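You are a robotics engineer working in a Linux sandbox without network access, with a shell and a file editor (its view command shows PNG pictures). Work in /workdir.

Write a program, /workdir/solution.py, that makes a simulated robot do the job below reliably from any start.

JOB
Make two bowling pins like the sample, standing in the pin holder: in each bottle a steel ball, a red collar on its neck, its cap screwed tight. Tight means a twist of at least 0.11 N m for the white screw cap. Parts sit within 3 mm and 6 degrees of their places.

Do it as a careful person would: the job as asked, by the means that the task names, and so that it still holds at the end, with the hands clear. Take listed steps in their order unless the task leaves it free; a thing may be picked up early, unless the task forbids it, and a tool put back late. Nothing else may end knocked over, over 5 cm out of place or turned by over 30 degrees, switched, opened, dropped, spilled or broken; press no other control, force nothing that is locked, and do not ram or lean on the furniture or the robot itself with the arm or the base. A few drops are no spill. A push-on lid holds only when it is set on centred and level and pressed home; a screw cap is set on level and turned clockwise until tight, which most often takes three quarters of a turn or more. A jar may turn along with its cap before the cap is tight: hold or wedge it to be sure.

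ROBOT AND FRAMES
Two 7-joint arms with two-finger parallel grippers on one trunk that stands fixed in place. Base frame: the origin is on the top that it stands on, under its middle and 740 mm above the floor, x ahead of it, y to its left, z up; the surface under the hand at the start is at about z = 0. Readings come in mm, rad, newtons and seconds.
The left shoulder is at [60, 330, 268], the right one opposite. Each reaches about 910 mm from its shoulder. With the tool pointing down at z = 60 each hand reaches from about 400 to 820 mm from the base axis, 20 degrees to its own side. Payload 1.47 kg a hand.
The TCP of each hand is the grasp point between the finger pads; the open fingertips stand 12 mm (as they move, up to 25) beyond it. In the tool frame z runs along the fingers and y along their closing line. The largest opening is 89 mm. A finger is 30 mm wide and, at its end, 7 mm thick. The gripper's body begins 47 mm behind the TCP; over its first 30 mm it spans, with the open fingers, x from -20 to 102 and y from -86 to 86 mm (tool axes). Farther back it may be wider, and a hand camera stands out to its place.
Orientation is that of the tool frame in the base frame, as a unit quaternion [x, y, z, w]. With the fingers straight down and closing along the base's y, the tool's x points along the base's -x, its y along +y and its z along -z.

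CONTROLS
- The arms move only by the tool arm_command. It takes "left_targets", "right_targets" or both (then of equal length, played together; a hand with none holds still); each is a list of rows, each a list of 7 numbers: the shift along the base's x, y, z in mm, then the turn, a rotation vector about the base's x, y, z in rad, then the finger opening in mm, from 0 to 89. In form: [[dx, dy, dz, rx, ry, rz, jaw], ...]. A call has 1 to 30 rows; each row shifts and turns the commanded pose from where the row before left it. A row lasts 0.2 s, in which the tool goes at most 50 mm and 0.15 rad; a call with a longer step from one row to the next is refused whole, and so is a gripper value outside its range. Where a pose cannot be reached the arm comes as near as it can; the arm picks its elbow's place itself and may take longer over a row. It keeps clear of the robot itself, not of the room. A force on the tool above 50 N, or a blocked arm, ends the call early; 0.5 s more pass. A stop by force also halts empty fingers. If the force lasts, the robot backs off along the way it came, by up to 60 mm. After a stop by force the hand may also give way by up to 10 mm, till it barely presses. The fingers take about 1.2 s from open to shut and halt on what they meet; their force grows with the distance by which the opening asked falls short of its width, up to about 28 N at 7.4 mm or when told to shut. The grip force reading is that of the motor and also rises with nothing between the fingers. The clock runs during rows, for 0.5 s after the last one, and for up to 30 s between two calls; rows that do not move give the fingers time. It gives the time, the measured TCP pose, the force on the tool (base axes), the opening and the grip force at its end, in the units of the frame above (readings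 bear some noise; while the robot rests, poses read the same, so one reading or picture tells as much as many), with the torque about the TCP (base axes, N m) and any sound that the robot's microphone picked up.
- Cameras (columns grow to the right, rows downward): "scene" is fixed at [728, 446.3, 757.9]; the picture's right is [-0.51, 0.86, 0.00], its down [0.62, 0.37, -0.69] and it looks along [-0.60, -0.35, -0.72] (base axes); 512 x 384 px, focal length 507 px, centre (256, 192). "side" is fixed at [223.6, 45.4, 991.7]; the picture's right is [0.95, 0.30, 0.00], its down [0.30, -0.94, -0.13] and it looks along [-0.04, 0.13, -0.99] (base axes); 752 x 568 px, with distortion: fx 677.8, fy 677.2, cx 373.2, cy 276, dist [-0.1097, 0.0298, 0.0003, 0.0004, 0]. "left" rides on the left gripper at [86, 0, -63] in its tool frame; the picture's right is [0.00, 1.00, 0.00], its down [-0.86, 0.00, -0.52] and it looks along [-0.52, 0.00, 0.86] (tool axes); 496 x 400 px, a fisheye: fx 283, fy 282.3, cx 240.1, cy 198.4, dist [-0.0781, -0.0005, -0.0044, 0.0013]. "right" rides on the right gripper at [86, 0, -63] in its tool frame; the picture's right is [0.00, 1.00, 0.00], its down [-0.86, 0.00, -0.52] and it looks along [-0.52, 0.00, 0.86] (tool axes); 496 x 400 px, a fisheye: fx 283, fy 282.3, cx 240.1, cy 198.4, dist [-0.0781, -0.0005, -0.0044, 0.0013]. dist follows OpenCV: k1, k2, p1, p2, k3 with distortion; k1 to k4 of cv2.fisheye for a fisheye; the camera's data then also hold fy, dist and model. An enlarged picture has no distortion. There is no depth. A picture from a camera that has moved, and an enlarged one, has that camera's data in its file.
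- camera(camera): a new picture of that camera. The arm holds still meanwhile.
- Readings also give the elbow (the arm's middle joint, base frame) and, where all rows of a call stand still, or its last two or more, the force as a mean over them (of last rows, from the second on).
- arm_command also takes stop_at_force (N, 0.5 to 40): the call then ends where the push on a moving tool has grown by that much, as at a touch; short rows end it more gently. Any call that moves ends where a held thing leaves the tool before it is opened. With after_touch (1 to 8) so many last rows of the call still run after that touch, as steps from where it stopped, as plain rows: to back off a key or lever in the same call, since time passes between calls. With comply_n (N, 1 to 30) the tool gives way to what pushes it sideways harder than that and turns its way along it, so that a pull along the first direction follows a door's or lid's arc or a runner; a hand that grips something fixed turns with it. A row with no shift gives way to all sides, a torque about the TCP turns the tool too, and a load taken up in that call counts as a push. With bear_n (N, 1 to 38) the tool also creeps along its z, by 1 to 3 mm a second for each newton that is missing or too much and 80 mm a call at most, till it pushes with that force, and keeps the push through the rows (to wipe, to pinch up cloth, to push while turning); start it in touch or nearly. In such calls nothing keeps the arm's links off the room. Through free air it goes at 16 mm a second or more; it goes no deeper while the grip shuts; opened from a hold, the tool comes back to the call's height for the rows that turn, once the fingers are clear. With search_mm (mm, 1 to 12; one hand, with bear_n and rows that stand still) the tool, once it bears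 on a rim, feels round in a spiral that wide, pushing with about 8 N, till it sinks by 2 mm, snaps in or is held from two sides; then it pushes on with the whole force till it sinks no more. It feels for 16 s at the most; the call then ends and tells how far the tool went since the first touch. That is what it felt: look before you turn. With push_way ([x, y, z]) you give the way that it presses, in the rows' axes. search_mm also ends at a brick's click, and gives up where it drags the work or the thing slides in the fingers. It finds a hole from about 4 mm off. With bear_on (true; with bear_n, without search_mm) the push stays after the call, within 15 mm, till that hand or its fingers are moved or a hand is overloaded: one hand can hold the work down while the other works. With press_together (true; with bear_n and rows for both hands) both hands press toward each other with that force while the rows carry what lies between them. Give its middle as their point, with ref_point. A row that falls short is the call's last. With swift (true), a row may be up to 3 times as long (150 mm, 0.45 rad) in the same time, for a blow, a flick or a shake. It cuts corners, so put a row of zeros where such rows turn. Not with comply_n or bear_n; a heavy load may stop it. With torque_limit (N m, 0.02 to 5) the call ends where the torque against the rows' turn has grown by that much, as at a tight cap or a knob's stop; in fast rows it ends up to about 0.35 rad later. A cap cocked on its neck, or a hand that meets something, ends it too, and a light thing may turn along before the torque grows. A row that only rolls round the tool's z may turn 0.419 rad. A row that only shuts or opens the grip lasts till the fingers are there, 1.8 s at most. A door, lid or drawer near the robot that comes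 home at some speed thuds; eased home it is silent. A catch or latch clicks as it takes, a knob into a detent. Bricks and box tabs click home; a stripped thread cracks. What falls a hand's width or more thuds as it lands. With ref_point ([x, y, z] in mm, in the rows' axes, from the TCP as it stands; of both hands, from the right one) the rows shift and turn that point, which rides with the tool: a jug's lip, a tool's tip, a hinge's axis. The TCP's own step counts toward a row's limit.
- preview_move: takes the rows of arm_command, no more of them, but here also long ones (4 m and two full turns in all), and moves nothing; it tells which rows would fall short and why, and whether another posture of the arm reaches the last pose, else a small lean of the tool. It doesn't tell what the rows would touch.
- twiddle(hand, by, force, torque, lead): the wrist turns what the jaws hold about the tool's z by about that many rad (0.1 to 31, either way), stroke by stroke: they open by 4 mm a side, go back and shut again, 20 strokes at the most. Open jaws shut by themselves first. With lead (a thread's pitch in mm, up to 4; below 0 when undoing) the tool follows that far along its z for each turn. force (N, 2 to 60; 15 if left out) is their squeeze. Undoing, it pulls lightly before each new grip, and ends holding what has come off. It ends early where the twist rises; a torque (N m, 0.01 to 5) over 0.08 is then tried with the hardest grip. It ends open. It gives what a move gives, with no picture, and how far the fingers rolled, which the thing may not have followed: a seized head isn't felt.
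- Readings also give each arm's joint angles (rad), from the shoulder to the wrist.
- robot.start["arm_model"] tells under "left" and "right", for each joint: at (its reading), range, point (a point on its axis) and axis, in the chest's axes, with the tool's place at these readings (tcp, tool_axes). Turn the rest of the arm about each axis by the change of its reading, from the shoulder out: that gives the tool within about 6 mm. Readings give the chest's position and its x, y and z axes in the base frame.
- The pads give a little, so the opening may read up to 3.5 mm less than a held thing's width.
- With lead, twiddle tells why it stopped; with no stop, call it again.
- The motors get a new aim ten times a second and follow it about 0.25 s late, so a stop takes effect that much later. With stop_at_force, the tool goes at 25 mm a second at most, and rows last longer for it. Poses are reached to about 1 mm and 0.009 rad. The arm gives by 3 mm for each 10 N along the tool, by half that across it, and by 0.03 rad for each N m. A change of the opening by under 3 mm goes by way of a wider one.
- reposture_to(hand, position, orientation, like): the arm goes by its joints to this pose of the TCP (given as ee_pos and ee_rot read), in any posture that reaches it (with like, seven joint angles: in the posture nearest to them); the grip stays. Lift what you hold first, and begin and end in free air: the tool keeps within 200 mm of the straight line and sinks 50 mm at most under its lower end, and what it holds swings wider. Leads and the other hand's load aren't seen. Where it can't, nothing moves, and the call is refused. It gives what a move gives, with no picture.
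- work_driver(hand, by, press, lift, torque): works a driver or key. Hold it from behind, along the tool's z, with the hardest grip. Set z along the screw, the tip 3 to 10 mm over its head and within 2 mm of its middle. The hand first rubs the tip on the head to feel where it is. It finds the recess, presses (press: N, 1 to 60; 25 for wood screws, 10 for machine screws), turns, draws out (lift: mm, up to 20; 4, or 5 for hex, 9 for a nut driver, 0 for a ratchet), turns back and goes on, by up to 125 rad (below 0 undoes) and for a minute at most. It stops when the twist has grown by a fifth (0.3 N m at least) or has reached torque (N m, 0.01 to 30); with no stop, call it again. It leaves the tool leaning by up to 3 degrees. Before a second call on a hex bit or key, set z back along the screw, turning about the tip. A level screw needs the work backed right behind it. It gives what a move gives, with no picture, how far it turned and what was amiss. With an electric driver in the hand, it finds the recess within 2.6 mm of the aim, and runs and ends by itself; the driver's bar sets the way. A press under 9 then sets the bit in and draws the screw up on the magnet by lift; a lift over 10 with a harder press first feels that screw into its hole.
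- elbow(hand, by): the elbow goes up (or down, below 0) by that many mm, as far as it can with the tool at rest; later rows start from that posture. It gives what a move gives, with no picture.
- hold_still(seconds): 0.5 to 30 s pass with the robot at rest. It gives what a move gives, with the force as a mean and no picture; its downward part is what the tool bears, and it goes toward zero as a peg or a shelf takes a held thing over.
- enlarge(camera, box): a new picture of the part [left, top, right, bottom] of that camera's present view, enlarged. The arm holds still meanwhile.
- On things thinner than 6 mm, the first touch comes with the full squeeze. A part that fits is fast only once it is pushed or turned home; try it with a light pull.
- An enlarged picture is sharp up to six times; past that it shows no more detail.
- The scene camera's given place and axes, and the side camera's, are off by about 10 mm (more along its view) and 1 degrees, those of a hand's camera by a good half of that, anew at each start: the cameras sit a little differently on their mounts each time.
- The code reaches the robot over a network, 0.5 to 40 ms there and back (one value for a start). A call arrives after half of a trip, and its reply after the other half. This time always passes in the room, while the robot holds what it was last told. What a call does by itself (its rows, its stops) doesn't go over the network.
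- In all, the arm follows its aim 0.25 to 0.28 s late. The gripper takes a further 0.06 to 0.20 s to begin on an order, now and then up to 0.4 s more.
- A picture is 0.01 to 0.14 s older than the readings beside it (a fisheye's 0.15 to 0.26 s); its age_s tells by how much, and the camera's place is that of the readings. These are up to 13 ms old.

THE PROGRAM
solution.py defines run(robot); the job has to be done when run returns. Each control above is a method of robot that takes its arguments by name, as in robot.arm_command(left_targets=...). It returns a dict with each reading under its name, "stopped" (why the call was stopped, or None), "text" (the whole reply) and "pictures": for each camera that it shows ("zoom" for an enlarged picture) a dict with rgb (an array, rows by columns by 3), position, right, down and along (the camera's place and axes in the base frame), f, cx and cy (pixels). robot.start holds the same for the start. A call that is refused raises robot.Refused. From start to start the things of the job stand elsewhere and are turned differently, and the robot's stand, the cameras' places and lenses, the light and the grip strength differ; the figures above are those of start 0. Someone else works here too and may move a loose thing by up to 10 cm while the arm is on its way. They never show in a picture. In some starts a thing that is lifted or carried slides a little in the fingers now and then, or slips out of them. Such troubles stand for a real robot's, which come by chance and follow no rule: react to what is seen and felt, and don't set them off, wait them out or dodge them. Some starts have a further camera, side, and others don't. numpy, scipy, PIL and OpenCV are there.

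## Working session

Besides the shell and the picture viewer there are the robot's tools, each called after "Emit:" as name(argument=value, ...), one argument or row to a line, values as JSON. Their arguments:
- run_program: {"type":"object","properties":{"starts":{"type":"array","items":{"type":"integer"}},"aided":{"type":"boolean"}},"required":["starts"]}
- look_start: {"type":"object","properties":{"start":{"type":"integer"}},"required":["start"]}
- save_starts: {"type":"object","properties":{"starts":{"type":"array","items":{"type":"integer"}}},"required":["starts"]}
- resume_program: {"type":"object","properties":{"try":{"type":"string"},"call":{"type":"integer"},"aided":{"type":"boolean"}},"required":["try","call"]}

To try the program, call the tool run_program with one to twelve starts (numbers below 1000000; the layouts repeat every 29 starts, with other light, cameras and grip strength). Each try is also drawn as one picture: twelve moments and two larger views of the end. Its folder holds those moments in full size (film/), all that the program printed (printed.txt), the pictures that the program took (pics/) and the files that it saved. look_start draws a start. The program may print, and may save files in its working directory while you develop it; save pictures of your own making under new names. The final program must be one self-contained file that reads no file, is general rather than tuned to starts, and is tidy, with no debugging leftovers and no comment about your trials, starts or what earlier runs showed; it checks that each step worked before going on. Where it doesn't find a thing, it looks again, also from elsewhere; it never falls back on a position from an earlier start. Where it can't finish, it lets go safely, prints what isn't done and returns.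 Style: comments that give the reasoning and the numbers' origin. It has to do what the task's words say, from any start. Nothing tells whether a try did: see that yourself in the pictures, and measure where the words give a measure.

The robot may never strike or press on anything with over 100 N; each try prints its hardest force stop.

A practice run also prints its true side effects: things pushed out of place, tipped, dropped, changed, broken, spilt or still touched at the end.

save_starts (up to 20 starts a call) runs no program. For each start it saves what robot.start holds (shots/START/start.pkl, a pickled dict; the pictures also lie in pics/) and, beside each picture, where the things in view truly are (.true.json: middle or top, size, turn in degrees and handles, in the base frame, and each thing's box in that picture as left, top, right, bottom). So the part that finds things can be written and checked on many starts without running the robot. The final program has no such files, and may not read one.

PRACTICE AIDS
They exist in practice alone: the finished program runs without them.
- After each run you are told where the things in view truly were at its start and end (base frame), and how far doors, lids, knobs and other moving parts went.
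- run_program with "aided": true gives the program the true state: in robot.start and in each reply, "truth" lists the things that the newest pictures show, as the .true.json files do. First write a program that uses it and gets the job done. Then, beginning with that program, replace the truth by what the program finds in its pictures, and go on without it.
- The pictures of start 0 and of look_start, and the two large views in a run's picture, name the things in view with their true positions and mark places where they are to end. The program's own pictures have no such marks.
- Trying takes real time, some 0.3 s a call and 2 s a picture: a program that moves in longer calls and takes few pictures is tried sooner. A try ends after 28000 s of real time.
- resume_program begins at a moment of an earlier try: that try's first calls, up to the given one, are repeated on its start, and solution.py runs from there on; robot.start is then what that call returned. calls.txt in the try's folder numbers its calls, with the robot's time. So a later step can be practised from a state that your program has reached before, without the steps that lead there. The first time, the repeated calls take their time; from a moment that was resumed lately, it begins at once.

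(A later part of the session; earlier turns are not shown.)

Emit:
run_program(
  starts=[196,202,207,209,212,214,215,218,219,222],
  aided=true,
)

```text
start 196: the program ran to its end; ended at 530 s after 349 calls; force stops 0; side effects: none; picture: runs/051_start196/film.png
truly, at the start (base frame, mm): empty white bottle middle [386.0, 346.0, 62.0], turned -84.0 degrees; steel ball middle [171.0, 502.0, 8.0], turned -103.0 degrees; red collar middle [423.0, 478.0, 9.0], turned -69.0 degrees; empty white bottle middle [395.0, 72.0, 62.0], turned -1.0 degrees; steel ball middle [186.0, 434.0, 8.0], turned -55.0 degrees; red collar middle [270.0, 535.0, 5.0], turned -128.0 degrees; white screw cap middle [470.0, 279.0, 10.0], turned -157.0 degrees; white screw cap middle [464.0, 150.0, 10.0], turned -62.0 degrees; folded t-shirt middle [89.0, 650.0, 31.0], turned 91.0 degrees; folded t-shirt middle [89.0, 658.0, 10.0], turned 89.0 degrees; green long-sleeved shirt middle [319.0, -151.0, 26.0]; pin work board middle [310.0, 260.0, 73.0], turned 90.0 degrees; red t-shirt middle [348.0, 680.0, 22.0]; pin holder middle [270.0, 260.0, 15.0], turned 90.0 degrees
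truly, at the end (base frame, mm): empty white bottle middle [269.0, 302.0, 68.0], turned -114.0 degrees; steel ball middle [269.0, 302.0, 24.0], turned -164.0 degrees; red collar middle [271.0, 215.0, 101.0], turned 131.0 degrees; empty white bottle middle [271.0, 216.0, 68.0], turned 49.0 degrees; steel ball middle [271.0, 216.0, 24.0], turned -106.0 degrees; red collar middle [269.0, 301.0, 101.0], turned 176.0 degrees; white screw cap middle [269.0, 302.0, 118.0], turned 2.0 degrees; white screw cap middle [271.0, 216.0, 118.0], turned 174.0 degrees; red t-shirt middle [348.0, 680.0, 22.0]; green long-sleeved shirt middle [319.0, -151.0, 26.0]; folded t-shirt middle [89.0, 650.0, 31.0], turned 91.0 degrees; folded t-shirt middle [89.0, 658.0, 10.0], turned 89.0 degrees
Both pins are made.

start 202: the program ran to its end; ended at 569 s after 346 calls; force stops 0; side effects: none; picture: runs/051_start202/film.png
truly, at the start (base frame, mm): empty white bottle middle [380.0, 169.0, 56.0], turned -90.0 degrees; steel ball middle [388.0, 404.0, 8.0], turned -44.0 degrees; red collar middle [358.0, 485.0, 11.0], turned 124.0 degrees; empty white bottle middle [250.0, 103.0, 62.0], turned 64.0 degrees; steel ball middle [113.0, 192.0, 8.0], turned -90.0 degrees; red collar middle [314.0, 332.0, 11.0], turned 34.0 degrees; white screw cap middle [397.0, 580.0, 10.0], turned -77.0 degrees; white screw cap middle [74.0, 452.0, 10.0], turned 146.0 degrees; green long-sleeved shirt middle [269.0, -101.0, 26.0]; pin work board middle [260.0, 310.0, 73.0], turned 90.0 degrees; red t-shirt middle [298.0, 730.0, 22.0]; pin holder middle [220.0, 310.0, 15.0], turned 90.0 degrees
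truly, at the end (base frame, mm): empty white bottle middle [220.0, 353.0, 68.0], turned -175.0 degrees; steel ball middle [220.0, 353.0, 24.0], turned 120.0 degrees; red collar middle [220.0, 352.0, 101.0], turned 41.0 degrees; empty white bottle middle [223.0, 269.0, 68.0], turned 63.0 degrees; steel ball middle [223.0, 269.0, 24.0], turned -153.0 degrees; red collar middle [223.0, 269.0, 101.0], turned 35.0 degrees; white screw cap middle [220.0, 353.0, 118.0], turned -35.0 degrees; white screw cap middle [223.0, 269.0, 118.0], turned -173.0 degrees; red t-shirt middle [298.0, 730.0, 22.0]; green long-sleeved shirt middle [269.0, -101.0, 26.0]
Both pins are made.

start 207: the program ran to its end; ended at 634 s after 413 calls; force stops 0; side effects: none; picture: runs/051_start207/film.png
truly, at the start (base frame, mm): empty white bottle middle [457.0, 204.0, 56.0], turned 149.0 degrees; steel ball middle [201.0, 239.0, 8.0], turned 22.0 degrees; red collar middle [120.0, 233.0, 5.0], turned 141.0 degrees; empty white bottle middle [403.0, -5.0, 62.0], turned 33.0 degrees; steel ball middle [181.0, 121.0, 8.0], turned 163.0 degrees; red collar middle [390.0, 385.0, 11.0], turned 20.0 degrees; white screw cap middle [307.0, -56.0, 16.0], turned -141.0 degrees; white screw cap middle [282.0, 420.0, 13.0], turned -163.0 degrees; red t-shirt middle [348.0, 580.0, 22.0]; pin work board middle [310.0, 160.0, 73.0], turned 90.0 degrees; folded t-shirt middle [89.0, 550.0, 31.0], turned 91.0 degrees; pin holder middle [270.0, 160.0, 15.0], turned 90.0 degrees; folded t-shirt middle [89.0, 558.0, 10.0], turned 89.0 degrees; green long-sleeved shirt middle [319.0, -251.0, 26.0]
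truly, at the end (base frame, mm): empty white bottle middle [270.0, 204.0, 68.0], turned 177.0 degrees; steel ball middle [270.0, 204.0, 24.0], turned 45.0 degrees; red collar middle [271.0, 118.0, 101.0], turned 125.0 degrees; empty white bottle middle [271.0, 118.0, 68.0], turned 84.0 degrees; steel ball middle [271.0, 118.0, 24.0], turned 174.0 degrees; red collar middle [269.0, 204.0, 101.0], turned -4.0 degrees; white screw cap middle [271.0, 118.0, 118.0], turned 35.0 degrees; white screw cap middle [378.0, 137.0, 21.0], turned 137.0 degrees; red t-shirt middle [348.0, 580.0, 22.0]; green long-sleeved shirt middle [319.0, -251.0, 26.0]; folded t-shirt middle [89.0, 550.0, 31.0], turned 91.0 degrees; folded t-shirt middle [89.0, 558.0, 10.0], turned 89.0 degrees
Setback: the cap would not go into its place
Setback: no cap was found
Setback: no cap was found
Setback: no cap was found
Not done for one pin: put the cap in, tighten the cap

start 209: the program ran to its end; ended at 505 s after 325 calls; force stops 0; side effects: none; picture: runs/051_start209/film.png
truly, at the start (base frame, mm): empty white bottle middle [252.0, -44.0, 62.0], turned 141.0 degrees; steel ball middle [296.0, 133.0, 14.0], turned 142.0 degrees; red collar middle [374.0, 256.0, 8.0], turned -143.0 degrees; empty white bottle middle [335.0, 38.0, 62.0], turned 155.0 degrees; steel ball middle [114.0, 13.0, 8.0], turned -159.0 degrees; red collar middle [87.0, 60.0, 5.0], turned 5.0 degrees; white screw cap middle [409.0, 155.0, 10.0], turned -32.0 degrees; white screw cap middle [303.0, 364.0, 15.0], turned -130.0 degrees; red t-shirt middle [298.0, 530.0, 22.0]; pin work board middle [260.0, 110.0, 73.0], turned 90.0 degrees; pin holder middle [220.0, 110.0, 15.0], turned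 90.0 degrees; green long-sleeved shirt middle [269.0, -301.0, 26.0]
truly, at the end (base frame, mm): empty white bottle middle [220.0, 69.0, 68.0], turned 157.0 degrees; steel ball middle [220.0, 156.0, 24.0], turned 86.0 degrees; red collar middle [221.0, 156.0, 101.0], turned -114.0 degrees; empty white bottle middle [220.0, 156.0, 68.0], turned 138.0 degrees; steel ball middle [220.0, 69.0, 24.0], turned 121.0 degrees; red collar middle [219.0, 69.0, 101.0], turned 3.0 degrees; white screw cap middle [220.0, 69.0, 118.0], turned 154.0 degrees; white screw cap middle [220.0, 156.0, 118.0], turned -176.0 degrees; red t-shirt middle [298.0, 530.0, 22.0]; green long-sleeved shirt middle [269.0, -301.0, 26.0]
Both pins are made.

start 212: the program ran to its end; ended at 520 s after 331 calls; force stops 0; side effects: none; picture: runs/051_start212/film.png
truly, at the start (base frame, mm): empty white bottle middle [417.0, 217.0, 56.0], turned 63.0 degrees; steel ball middle [126.0, 29.0, 8.0], turned -29.0 degrees; red collar middle [363.0, 137.0, 10.0], turned -146.0 degrees; empty white bottle middle [101.0, 173.0, 56.0], turned 66.0 degrees; steel ball middle [273.0, -39.0, 14.0], turned -163.0 degrees; red collar middle [355.0, 367.0, 11.0], turned 130.0 degrees; white screw cap middle [355.0, -49.0, 16.0], turned -5.0 degrees; white screw cap middle [283.0, 43.0, 16.0], turned 148.0 degrees; pin holder middle [220.0, 160.0, 15.0], turned 90.0 degrees; green long-sleeved shirt middle [269.0, -251.0, 26.0]; pin work board middle [260.0, 160.0, 73.0], turned 90.0 degrees; red t-shirt middle [298.0, 580.0, 22.0]
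truly, at the end (base frame, mm): empty white bottle middle [221.0, 205.0, 68.0], turned 93.0 degrees; steel ball middle [221.0, 205.0, 24.0], turned -39.0 degrees; red collar middle [219.0, 119.0, 101.0], turned -115.0 degrees; empty white bottle middle [220.0, 119.0, 68.0], turned 53.0 degrees; steel ball middle [220.0, 119.0, 24.0], turned 121.0 degrees; red collar middle [222.0, 205.0, 101.0], turned 57.0 degrees; white screw cap middle [220.0, 119.0, 118.0], turned 179.0 degrees; white screw cap middle [221.0, 205.0, 118.0], turned 4.0 degrees; red t-shirt middle [298.0, 580.0, 22.0]; green long-sleeved shirt middle [269.0, -251.0, 26.0]
Both pins are made.

start 214: the program ran to its end; ended at 556 s after 335 calls; force stops 0; side effects: none; picture: runs/051_start214/film.png
truly, at the start (base frame, mm): empty white bottle middle [297.0, 453.0, 62.0], turned -17.0 degrees; steel ball middle [152.0, 372.0, 8.0], turned 150.0 degrees; red collar middle [343.0, 231.0, 11.0], turned 118.0 degrees; empty white bottle middle [407.0, 147.0, 56.0], turned -24.0 degrees; steel ball middle [112.0, 215.0, 8.0], turned -26.0 degrees; red collar middle [386.0, 412.0, 5.0], turned 20.0 degrees; white screw cap middle [372.0, 56.0, 13.0], turned -56.0 degrees; white screw cap middle [420.0, 319.0, 10.0], turned -43.0 degrees; green long-sleeved shirt middle [269.0, -151.0, 26.0]; red t-shirt middle [298.0, 680.0, 22.0]; pin work board middle [260.0, 260.0, 73.0], turned 90.0 degrees; pin holder middle [220.0, 260.0, 15.0], turned 90.0 degrees
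truly, at the end (base frame, mm): empty white bottle middle [220.0, 308.0, 68.0], turned -62.0 degrees; steel ball middle [220.0, 308.0, 24.0], turned 140.0 degrees; red collar middle [222.0, 221.0, 101.0], turned 155.0 degrees; empty white bottle middle [221.0, 221.0, 68.0], turned 20.0 degrees; steel ball middle [221.0, 221.0, 24.0], turned -14.0 degrees; red collar middle [219.0, 309.0, 101.0], turned -31.0 degrees; white screw cap middle [221.0, 221.0, 118.0], turned -177.0 degrees; white screw cap middle [220.0, 308.0, 118.0], turned 92.0 degrees; red t-shirt middle [298.0, 680.0, 22.0]; green long-sleeved shirt middle [269.0, -151.0, 26.0]
Both pins are made.

start 215: the program ran to its end; ended at 622 s after 386 calls; force stops 0; side effects: none; picture: runs/051_start215/film.png
truly, at the start (base frame, mm): empty white bottle middle [117.0, 111.0, 56.0], turned -165.0 degrees; steel ball middle [225.0, 475.0, 14.0], turned 85.0 degrees; red collar middle [31.0, 464.0, 5.0], turned -146.0 degrees; empty white bottle middle [84.0, 216.0, 56.0], turned -154.0 degrees; steel ball middle [258.0, 584.0, 8.0], turned 2.0 degrees; red collar middle [113.0, 407.0, 5.0], turned -95.0 degrees; white screw cap middle [379.0, 388.0, 10.0], turned 10.0 degrees; white screw cap middle [326.0, 239.0, 16.0], turned 13.0 degrees; folded t-shirt middle [39.0, 700.0, 31.0], turned 91.0 degrees; folded t-shirt middle [40.0, 708.0, 10.0], turned 89.0 degrees; green long-sleeved shirt middle [269.0, -101.0, 26.0]; pin work board middle [260.0, 310.0, 73.0], turned 90.0 degrees; red t-shirt middle [298.0, 730.0, 22.0]; pin holder middle [220.0, 310.0, 15.0], turned 90.0 degrees
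truly, at the end (base frame, mm): empty white bottle middle [219.0, 267.0, 68.0], turned -168.0 degrees; steel ball middle [219.0, 267.0, 24.0], turned 96.0 degrees; red collar middle [221.0, 352.0, 101.0], turned 119.0 degrees; empty white bottle middle [221.0, 352.0, 68.0], turned -161.0 degrees; steel ball middle [221.0, 352.0, 24.0], turned -69.0 degrees; red collar middle [219.0, 267.0, 101.0], turned 122.0 degrees; white screw cap middle [221.0, 352.0, 118.0], turned -167.0 degrees; white screw cap middle [219.0, 267.0, 118.0], turned -146.0 degrees; red t-shirt middle [298.0, 730.0, 22.0]; green long-sleeved shirt middle [269.0, -101.0, 26.0]
Setback: the left hand did not get hold of the cap
Both pins are made.

start 218: the program ran to its end; ended at 523 s after 329 calls; force stops 0; side effects: none; picture: runs/051_start218/film.png
truly, at the start (base frame, mm): empty white bottle middle [106.0, 67.0, 56.0], turned 92.0 degrees; steel ball middle [389.0, 32.0, 8.0], turned 152.0 degrees; red collar middle [30.0, 232.0, 5.0], turned 56.0 degrees; empty white bottle middle [103.0, 137.0, 56.0], turned -86.0 degrees; steel ball middle [299.0, 120.0, 14.0], turned -171.0 degrees; red collar middle [234.0, 285.0, 11.0], turned 110.0 degrees; white screw cap middle [350.0, 119.0, 16.0], turned -129.0 degrees; white screw cap middle [320.0, -84.0, 16.0], turned -123.0 degrees; red t-shirt middle [298.0, 530.0, 22.0]; pin work board middle [260.0, 110.0, 73.0], turned 90.0 degrees; pin holder middle [220.0, 110.0, 15.0], turned 90.0 degrees
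truly, at the end (base frame, mm): empty white bottle middle [219.0, 69.0, 68.0], turned 124.0 degrees; steel ball middle [219.0, 69.0, 24.0], turned 175.0 degrees; red collar middle [220.0, 68.0, 101.0], turned -5.0 degrees; empty white bottle middle [220.0, 155.0, 68.0], turned -81.0 degrees; steel ball middle [220.0, 155.0, 24.0], turned 155.0 degrees; red collar middle [221.0, 155.0, 101.0], turned 109.0 degrees; white screw cap middle [220.0, 155.0, 118.0], turned 119.0 degrees; white screw cap middle [219.0, 69.0, 118.0], turned 92.0 degrees; red t-shirt middle [298.0, 530.0, 22.0]; green long-sleeved shirt middle [269.0, -301.0, 26.0]
Both pins are made.

start 219: the program ran to its end; ended at 484 s after 322 calls; force stops 0; side effects: none; picture: runs/051_start219/film.png
truly, at the start (base frame, mm): empty white bottle middle [404.0, 86.0, 62.0], turned 154.0 degrees; steel ball middle [408.0, 297.0, 14.0], turned -27.0 degrees; red collar middle [377.0, 206.0, 11.0], turned 5.0 degrees; empty white bottle middle [466.0, 263.0, 56.0], turned 118.0 degrees; steel ball middle [455.0, 149.0, 8.0], turned -122.0 degrees; red collar middle [204.0, 331.0, 10.0], turned -82.0 degrees; white screw cap middle [408.0, 382.0, 16.0], turned 48.0 degrees; white screw cap middle [303.0, 68.0, 16.0], turned -28.0 degrees; pin work board middle [310.0, 210.0, 73.0], turned 90.0 degrees; red t-shirt middle [348.0, 630.0, 22.0]; pin holder middle [270.0, 210.0, 15.0], turned 90.0 degrees; green long-sleeved shirt middle [319.0, -201.0, 26.0]; folded t-shirt middle [89.0, 600.0, 31.0], turned 91.0 degrees; folded t-shirt middle [90.0, 608.0, 10.0], turned 89.0 degrees
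truly, at the end (base frame, mm): empty white bottle middle [273.0, 170.0, 68.0], turned 168.0 degrees; steel ball middle [269.0, 256.0, 24.0], turned -128.0 degrees; red collar middle [274.0, 170.0, 101.0], turned -18.0 degrees; empty white bottle middle [269.0, 256.0, 68.0], turned 64.0 degrees; steel ball middle [273.0, 170.0, 24.0], turned -157.0 degrees; red collar middle [269.0, 257.0, 101.0], turned -81.0 degrees; white screw cap middle [269.0, 256.0, 118.0], turned 176.0 degrees; white screw cap middle [273.0, 170.0, 118.0], turned 173.0 degrees; red t-shirt middle [348.0, 630.0, 22.0]; green long-sleeved shirt middle [319.0, -201.0, 26.0]; folded t-shirt middle [89.0, 600.0, 31.0], turned 91.0 degrees; folded t-shirt middle [90.0, 608.0, 10.0], turned 89.0 degrees
Both pins are made.

start 222: the program ran to its end; ended at 520 s after 329 calls; force stops 0; side effects: none; picture: runs/051_start222/film.png
truly, at the start (base frame, mm): empty white bottle middle [341.0, 136.0, 62.0], turned 26.0 degrees; steel ball middle [132.0, 44.0, 8.0], turned 49.0 degrees; red collar middle [110.0, 234.0, 5.0], turned -30.0 degrees; empty white bottle middle [392.0, 253.0, 56.0], turned -177.0 degrees; steel ball middle [381.0, 73.0, 8.0], turned -82.0 degrees; red collar middle [372.0, 375.0, 9.0], turned 160.0 degrees; white screw cap middle [352.0, 309.0, 16.0], turned 164.0 degrees; white screw cap middle [286.0, 270.0, 16.0], turned -91.0 degrees; red t-shirt middle [298.0, 630.0, 22.0]; pin work board middle [260.0, 210.0, 73.0], turned 90.0 degrees; green long-sleeved shirt middle [269.0, -201.0, 26.0]; pin holder middle [220.0, 210.0, 15.0], turned 90.0 degrees
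truly, at the end (base frame, mm): empty white bottle middle [222.0, 171.0, 68.0], turned 28.0 degrees; steel ball middle [222.0, 171.0, 24.0], turned 37.0 degrees; red collar middle [223.0, 171.0, 101.0], turned -31.0 degrees; empty white bottle middle [222.0, 257.0, 68.0], turned -147.0 degrees; steel ball middle [222.0, 257.0, 24.0], turned -20.0 degrees; red collar middle [222.0, 257.0, 101.0], turned -169.0 degrees; white screw cap middle [222.0, 257.0, 118.0], turned 72.0 degrees; white screw cap middle [222.0, 171.0, 118.0], turned 82.0 degrees; red t-shirt middle [298.0, 630.0, 22.0]; green long-sleeved shirt middle [269.0, -201.0, 26.0]
Both pins are made.
```

```bash
cd /workdir; ls; wc -l src/*.py; md5sum solution_050.py; ls /tmp/src_050 2>/dev/null
```

```text
__pycache__
build.py
calib.pkl
dev.py
devpatch.py
domes.pkl
dry.py
dryall.sh
ds.py
dv.py
ed.py
exp1.py
expo.py
fake.py
k0.py
kin.py
lg.sh
lib.py
map.pkl
mont.py
pics
pr.sh
pv.py
runs
shots
show.py
solution.py
solution_050.py
src
start0
sv.py
svc.pkl
t1.py
t10.py
t11.py
t12.py
t13.py
t14.py
t15.py
t16.py
t17.py
t18.py
t19.py
t2.py
t20.py
t21.py
t22.py
t23.py
t24.py
t25.py
t26.py
t27.py
t28.py
t29.py
t3.py
t30.py
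t31.py
t32.py
t33.py
t34.py
t35.py
t36.py
t37.py
t38.py
t39.py
t4.py
t40.py
t41.py
t42.py
t43.py
t44.py
t45.py
t46.py
t47.py
t48.py
t49.py
t5.py
t50.py
t51.py
t52.py
t53.py
t54.py
t55.py
t56.py
t57.py
t58.py
t59.py
t6.py
t7.py
t8.py
t9.py
tr.py
v
vz.py
   53 src/a_head.py
  306 src/b_arm.py
  261 src/c_camera.py
  376 src/d_find.py
  177 src/e_rig.py
  257 src/f_plan.py
  426 src/g_job.py
 1856 total
c33a1033462a8ec0f0466979a7266600  solution_050.py
a_head.py
b_arm.py
c_camera.py
d_find.py
e_rig.py
f_plan.py
g_job.py
```

```bash
cd /workdir; cat lg.sh; W=170 ./lg.sh 051_start207 | tail -150
```

```text
#!/bin/bash
# lg.sh run [from] [to]: the log without the moves
grep -v '^ *[0-9]* *[0-9]* #[0-9]*       \(arm\|rep\)' runs/$1/log.txt | awk '{k=$3 $4 $5 $6 $7; if ($4=="fit" && k==p) {s=$0; next} if (s) print s " (last)"; s=""; p=k; print}' | sed -n "${2:-1},${3:-999}p" | sed "s/('true', /(/; s/  */ /g" | cut -c1-${W:-170}
 0 0 #0 survey 0
 40 33 #23 found [('bot', [405.0, -5.0, 62.0], 0), ('bot', [457.0, 206.0, 56.0], 0), ('cap', [282.0, 420.0, 18.0], 12), ('cap', [309.0, -56.0, 16.0], 0), ('col', [391.0, 
 40 33 #23 advance pin-1:0
 42 33 #23 take right lean 0 open 60 cost 0.0 bottle [405. -5. 62.]
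 47 49 #27 fit measure<look_closely v11 bottle 0.91/190 [404.1 -3.8 62. ] moved [-0.7 0.7 0. ] tilt 0.0 ([403.0, -5.0, 62.0], 0)
 51 59 #33 fit_in right pin-1:0 
 53 60 #35 fit aim<fit_in v12 bottle 0.64/390 [271.6 117.3 110.9] moved [ 0.4 -0.4 -1.1] tilt 1.8 ([272.0, 116.0, 112.0], 0)
 54 60 #35 fit aim<fit_in v12 bottle 0.75/388 [271.9 116.6 112.2] moved [-3.4 5.9 -5.7] tilt 1.4 ([272.0, 116.0, 112.0], 0) (last)
 54 60 #35 fit locate<aim v12 holder 0.99/96 [271. 159.5 2. ] moved [ 0.1 -0.9 2. ] tilt 0.0 ([270.0, 160.0, 15.0], 0)
 61 75 #44 is_home pin-1:0 bottle right
 62 75 #45 fit inspect<is_home v13 bottle 1.00/368 [271.2 117.3 68.6] moved [0. 0.8 0.6] tilt 0.3 ([271.0, 117.0, 68.0], 0)
 62 75 #45 advance pin1:0
 63 75 #45 take right lean 0 open 60 cost 0.0 bottle [457. 206. 56.]
 65 82 #48 fit measure<look_closely v14 bottle 0.99/190 [458.4 204.8 56. ] moved [ 1.2 -0.8 0. ] tilt 0.0 ([457.0, 204.0, 56.0], 0)
 69 91 #54 fit_in right pin1:0 
 71 93 #56 fit aim<fit_in v15 bottle 0.79/379 [270.7 203.3 112. ] moved [-0. 0.3 0.8] tilt 1.0 ([269.0, 202.0, 111.0], 0)
 71 93 #56 fit locate<aim v15 holder 0.94/77 [271.6 160.9 2. ] moved [0.6 1.4 2. ] tilt 0.0 ([270.0, 160.0, 15.0], 0)
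 80 107 #65 is_home pin1:0 bottle right
 81 107 #66 fit inspect<is_home v16 bottle 1.00/368 [271.7 204.5 69. ] moved [0.3 0.6 1. ] tilt 0.2 ([270.0, 204.0, 68.0], 0)
 81 107 #66 advance pin-1:1
 82 107 #66 take right lean 0 open 36 cost 0.0 ball [182. 121. 8.]
 85 112 #70 fit measure<look_closely v17 ball 0.88/32 [182.7 121.6 8. ] moved [1.1 0.5 0. ] tilt 0.0 ([181.0, 121.0, 8.0], 0)
 86 112 #71 fit look_closely<take v18 ball 0.88/75 [183. 121.7 8. ] moved [0.3 0.1 0. ] tilt 0.0 ([181.0, 121.0, 8.0], 0)
 89 121 #77 fit_in right pin-1:1 
 91 123 #80 fit aim<fit_in v19 ball 0.81/53 [271.1 117.1 165.5] moved [-0.7 0.7 1.9] tilt 0.2 ([269.0, 116.0, 164.0], 2)
 91 123 #80 fit locate<aim v19 bottle 0.99/360 [272.6 118.1 69. ] moved [1.5 1.6 1. ] tilt 0.0 ([271.0, 117.0, 68.0], 0)
 97 135 #89 is_home pin-1:1 ball right
 98 136 #91 fit locate<holds_ball v20 bottle 1.00/242 [273.3 117.5 67.8] moved [ 0.6 -0.6 -0.2] tilt 0.0 ([271.0, 117.0, 68.0], 0)
 98 136 #91 advance pin1:1
 99 136 #91 take right lean 15 open 36 cost 2.1 ball [201. 239. 8.]
 102 144 #95 fit measure<look_closely v21 ball 0.71/34 [201.4 239.1 8. ] moved [0.5 0.2 0. ] tilt 0.0 ([201.0, 239.0, 8.0], 0)
 103 144 #96 fit look_closely<take v22 ball 0.78/79 [201.3 238.5 8. ] moved [-0.1 -0.6 0. ] tilt 0.0 ([201.0, 239.0, 8.0], 0)
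 107 155 #104 fit_in right pin1:1 
 109 157 #107 fit aim<fit_in v23 ball 0.95/58 [272.6 203.1 165.2] moved [ 2.2 -1.1 1.4] tilt 0.2 ([271.0, 204.0, 164.0], 4)
 109 157 #107 fit locate<aim v23 bottle 0.99/370 [271.1 203.2 68.4] moved [-0.3 -0.7 0.4] tilt 0.0 ([270.0, 204.0, 68.0], 0)
 114 169 #116 is_home pin1:1 ball right
 116 171 #118 fit locate<holds_ball v24 bottle 1.00/242 [272. 202.7 67.4] moved [ 0.9 -0.5 -0.6] tilt 0.0 ([270.0, 204.0, 68.0], 0)
 116 171 #118 advance pin-1:2
 117 171 #118 take right lean 15 open 57 cost 0.7 collar [120. 234. 5.]
 119 176 #121 fit measure<look_closely v25 collar 0.99/103 [120.5 233.8 5. ] moved [0.3 0.3 0. ] tilt 0.0 ([120.0, 233.0, 5.0], 0)
 123 187 #129 fit_in right pin-1:2 
 125 188 #131 fit aim<fit_in v26 collar 1.00/168 [273.8 118.2 162.4] moved [0.3 1.1 1.1] tilt 0.1 ([273.0, 118.0, 161.0], 0)
 125 188 #131 fit locate<aim v26 bottle 0.98/376 [271.5 117.4 68.9] moved [-1.7 -0.1 0.9] tilt 0.0 ([271.0, 117.0, 68.0], 0)
 125 188 #131 hook right pin-1:2 
 134 204 #142 is_home pin-1:2 collar right
 135 204 #143 fit inspect<is_home v27 collar 1.00/64 [271.8 117.2 101.8] moved [ 0.3 -0.2 0.8] tilt 0.1 ([271.0, 117.0, 101.0], 0)
 135 204 #143 advance pin1:2
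 136 204 #143 take left lean -15 open 57 cost 0.3 collar [391. 387. 11.]
 139 211 #147 fit measure<look_closely v28 collar 0.86/106 [390.5 388. 11. ] moved [0. 1.5 0. ] tilt 0.0 ([390.0, 385.0, 11.0], 0)
 143 221 #154 fit_in left pin1:2 
 145 223 #156 fit aim<fit_in v29 collar 0.99/197 [278. 207.7 162.2] moved [-2.1 0.5 0.8] tilt 0.2 ([277.0, 205.0, 161.0], 0)
 145 223 #156 fit locate<aim v29 bottle 0.99/268 [270.4 205.5 69.9] moved [-1.6 2.8 1.9] tilt 0.0 ([270.0, 204.0, 68.0], 0)
 145 223 #156 hook left pin1:2 
 153 238 #167 is_home pin1:2 collar left
 154 238 #168 fit inspect<is_home v30 collar 1.00/113 [270.1 205.7 102. ] moved [-0.3 0.3 1. ] tilt 0.7 ([270.0, 203.0, 101.0], 0)
 154 238 #168 advance pin-1:3
 155 238 #168 take left lean 15 open 51 cost 2.1 cap [309. -56. 16.]
 158 244 #171 fit measure<look_closely v31 cap 0.97/118 [305.4 -54.2 15.5] moved [-3.7 2. 0. ] tilt 0.0 ([307.0, -56.0, 16.0], 0)
 165 256 #180 fit_in left pin-1:3 
 167 259 #182 fit aim<fit_in v32 cap 0.95/101 [270.3 118.5 167.2] moved [-1.4 1.3 2.1] tilt 0.5 ([272.0, 117.0, 166.0], 0)
 167 259 #182 fit locate<aim v32 bottle 0.92/305 [269. 118.6 69.9] moved [-2.5 1.2 1.9] tilt 0.0 ([270.0, 118.0, 68.0], 0)
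 167 259 #182 hook left pin-1:3 
 179 276 #195 is_home pin-1:3 cap left
 180 276 #196 fit inspect<is_home v33 cap 1.00/168 [269.2 118. 123.2] moved [ 0.2 -0.6 1.2] tilt 1.4 ([271.0, 117.0, 122.0], 0)
 180 276 #196 advance pin1:3
 180 276 #196 take left lean -15 open 51 cost 0.6 cap [282. 420. 18.]
 184 282 #199 fit measure<look_closely v34 cap 0.68/117 [281.4 419.8 18.5] moved [-0.8 -0.6 0. ] tilt 11.7 ([282.0, 420.0, 13.0], 15)
 187 291 #205 fit_in left pin1:3 
 189 292 #207 fit aim<fit_in v35 cap 0.61/119 [280.1 211.3 158.9] moved [ 2. 1.2 -6.5] tilt 22.8 ([279.0, 208.0, 160.0], 28)
 189 292 #207 fit aim<fit_in v35 cap 0.31/125 [280.3 211.7 158.6] moved [ 7.6 4.8 -14.6] tilt 11.5 ([279.0, 208.0, 160.0], 28) (last)
 189 292 #207 fit locate<aim v35 bottle 1.00/218 [270.1 206. 69.5] moved [-0.3 0.6 1.5] tilt 0.0 ([270.0, 204.0, 68.0], 0)
 189 292 #207 hook left pin1:3 
 200 304 #217 fit aim<fit_in v36 cap 0.50/116 [277.3 210.3 160.7] moved [-0. 0.8 -1.3] tilt 22.1 ([278.0, 209.0, 160.0], 28)
 200 304 #217 fit aim<fit_in v36 cap 0.50/116 [277.2 210.3 160.8] moved [ 5.3 4. -8.9] tilt 22.1 ([278.0, 209.0, 160.0], 28) (last)
 200 304 #217 fit locate<aim v36 bottle 1.00/216 [270.1 206.2 70.1] moved [0. 0.2 2.1] tilt 0.0 ([270.0, 204.0, 68.0], 0)
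 200 304 #217 hook left pin1:3 
 210 317 #227 fit aim<fit_in v37 cap 0.47/116 [277.5 210.2 160.7] moved [ 0. 0.3 -1.1] tilt 22.3 ([278.0, 209.0, 160.0], 29)
 210 317 #227 fit aim<fit_in v37 cap 0.46/114 [277.8 210.1 160.3] moved [ 5.8 3.4 -9.3] tilt 22.2 ([278.0, 209.0, 160.0], 29) (last)
 210 317 #227 fit locate<aim v37 bottle 1.00/211 [270.3 206.1 70. ] moved [ 0.3 -0.1 2. ] tilt 0.0 ([270.0, 204.0, 68.0], 0)
 210 317 #227 hook left pin1:3 
 219 329 #237 fit aim<fit_in v38 cap 0.49/115 [277.9 210.1 160.2] moved [ 0.9 0.4 -1.7] tilt 22.4 ([278.0, 208.0, 161.0], 29)
 219 329 #237 fit aim<fit_in v38 cap 0.48/113 [277.6 210.4 160.2] moved [ 6.1 3.8 -9.4] tilt 22.8 ([278.0, 208.0, 161.0], 29) (last)
 219 329 #237 fit locate<aim v38 bottle 0.99/212 [270.5 206. 69.7] moved [ 0.2 -0.1 1.7] tilt 0.0 ([270.0, 204.0, 68.0], 0)
 219 329 #237 hook left pin1:3 
 229 343 #248 fit aim<fit_in v39 cap 0.50/115 [276.9 210.4 160.2] moved [-0.2 -0.2 0.5] tilt 22.2 ([277.0, 209.0, 160.0], 29)
 229 343 #248 fit aim<fit_in v39 cap 0.50/115 [276.7 210.3 160.8] moved [ 5. 2.9 -6.7] tilt 22.3 ([277.0, 209.0, 160.0], 29) (last)
 229 343 #248 fit locate<aim v39 bottle 1.00/209 [270.2 206.2 70.1] moved [-0.3 0.2 2.1] tilt 0.0 ([270.0, 204.0, 68.0], 0)
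 229 343 #248 hook left pin1:3 
 237 355 #257 SETBACK in fit_in the cap would not go into its place
 237 355 #257 SETBACK in advance the cap would not go into its place
 237 355 #257 clear_away
 237 355 #257 set_aside left 
 243 370 #264 survey 1
 267 400 #285 found [] [4, 3] [270.9 160.8 0. ]
 267 400 #285 advance pin1:3
 267 400 #285 is_home pin1:3 cap
 271 407 #288 fit inspect<is_home v50 cap 0.23/168 [268.5 197.4 110.4] moved [ -1.9 -6.4 -11.6] tilt 8.0 ([271.0, 117.0, 122.0], 0)
 271 407 #288 fit inspect<is_home v50 cap 0.18/168 [269.8 201.8 124.4] moved [-0.7 -2. -9.1] tilt 4.8 ([271.0, 117.0, 122.0], 0) (last)
 271 407 #288 SETBACK in advance no cap was found
 271 407 #288 clear_away
 272 412 #289 survey -1
 295 442 #312 found [] [4, 3] [270.6 161.2 0. ]
 295 442 #312 advance pin1:3
 295 442 #312 is_home pin1:3 cap
 297 446 #314 fit inspect<is_home v61 cap 0.30/168 [273.2 202.5 110.8] moved [ 2.9 -1.8 -11.2] tilt 3.9 ([271.0, 117.0, 122.0], 0)
 297 446 #314 fit inspect<is_home v61 cap 0.16/168 [272.6 201.7 124.7] moved [ 2.2 -2.6 -8.8] tilt 6.2 ([271.0, 117.0, 122.0], 0) (last)
 297 446 #314 SETBACK in advance no cap was found
 297 446 #314 clear_away
 299 451 #315 survey 0
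 325 484 #338 found [] [4, 3] [270.8 161.4 0. ]
 325 484 #338 advance pin1:3
 325 484 #338 is_home pin1:3 cap
 327 489 #340 fit inspect<is_home v72 cap 0.30/168 [275.7 205.6 117.2] moved [ 5.1 1.2 -4.8] tilt 48.6 ([271.0, 117.0, 122.0], 0)
 328 489 #340 fit inspect<is_home v72 cap 0.25/168 [270.6 203.8 125.7] moved [ 0.1 -0.6 -7.8] tilt 1.8 ([271.0, 117.0, 122.0], 0) (last)
 328 489 #340 SETBACK in advance no cap was found
 328 489 #340 clear_away
 329 494 #341 survey 1
 352 527 #362 found [] [4, 3] [270.7 160.8 0. ]
 352 527 #362 advance pin-1:4
 352 527 #362 tighten pin-1:4
 352 527 #362 hold ('left', 0, (np.float64(1.7707963267948965), np.float64(3.9707963267948982))) pin-1:4
 356 537 #366 fit locate<hold v83 bottle 0.97/166 [273.9 116.8 66.9] moved [ 2.8 -1. -1.1] tilt 0.0 ([271.0, 117.0, 68.0], 0)
 367 550 #373 fit inspect<visit_cap v84 cap 0.99/168 [270.5 119.5 123.6] moved [-3.4 2.7 1.6] tilt 2.8 ([271.0, 118.0, 122.0], 0)
 370 554 #374 screw ('left', 0, (np.float64(1.7707963267948965), np.float64(3.9707963267948982))) pin-1:4
 446 626 #411 fit locate<tighten v85 bottle 0.99/166 [272.9 118.3 66.7] moved [ 2.4 -1.2 -1.3] tilt 0.0 ([271.0, 118.0, 68.0], 0)
 446 626 #411 fit inspect<tighten v85 cap 0.98/169 [272.1 118.4 117.2] moved [-0.8 0.1 -4.8] tilt 0.3 ([271.0, 118.0, 118.0], 0)
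 446 626 #411 clear_away
 448 634 #413 END
```

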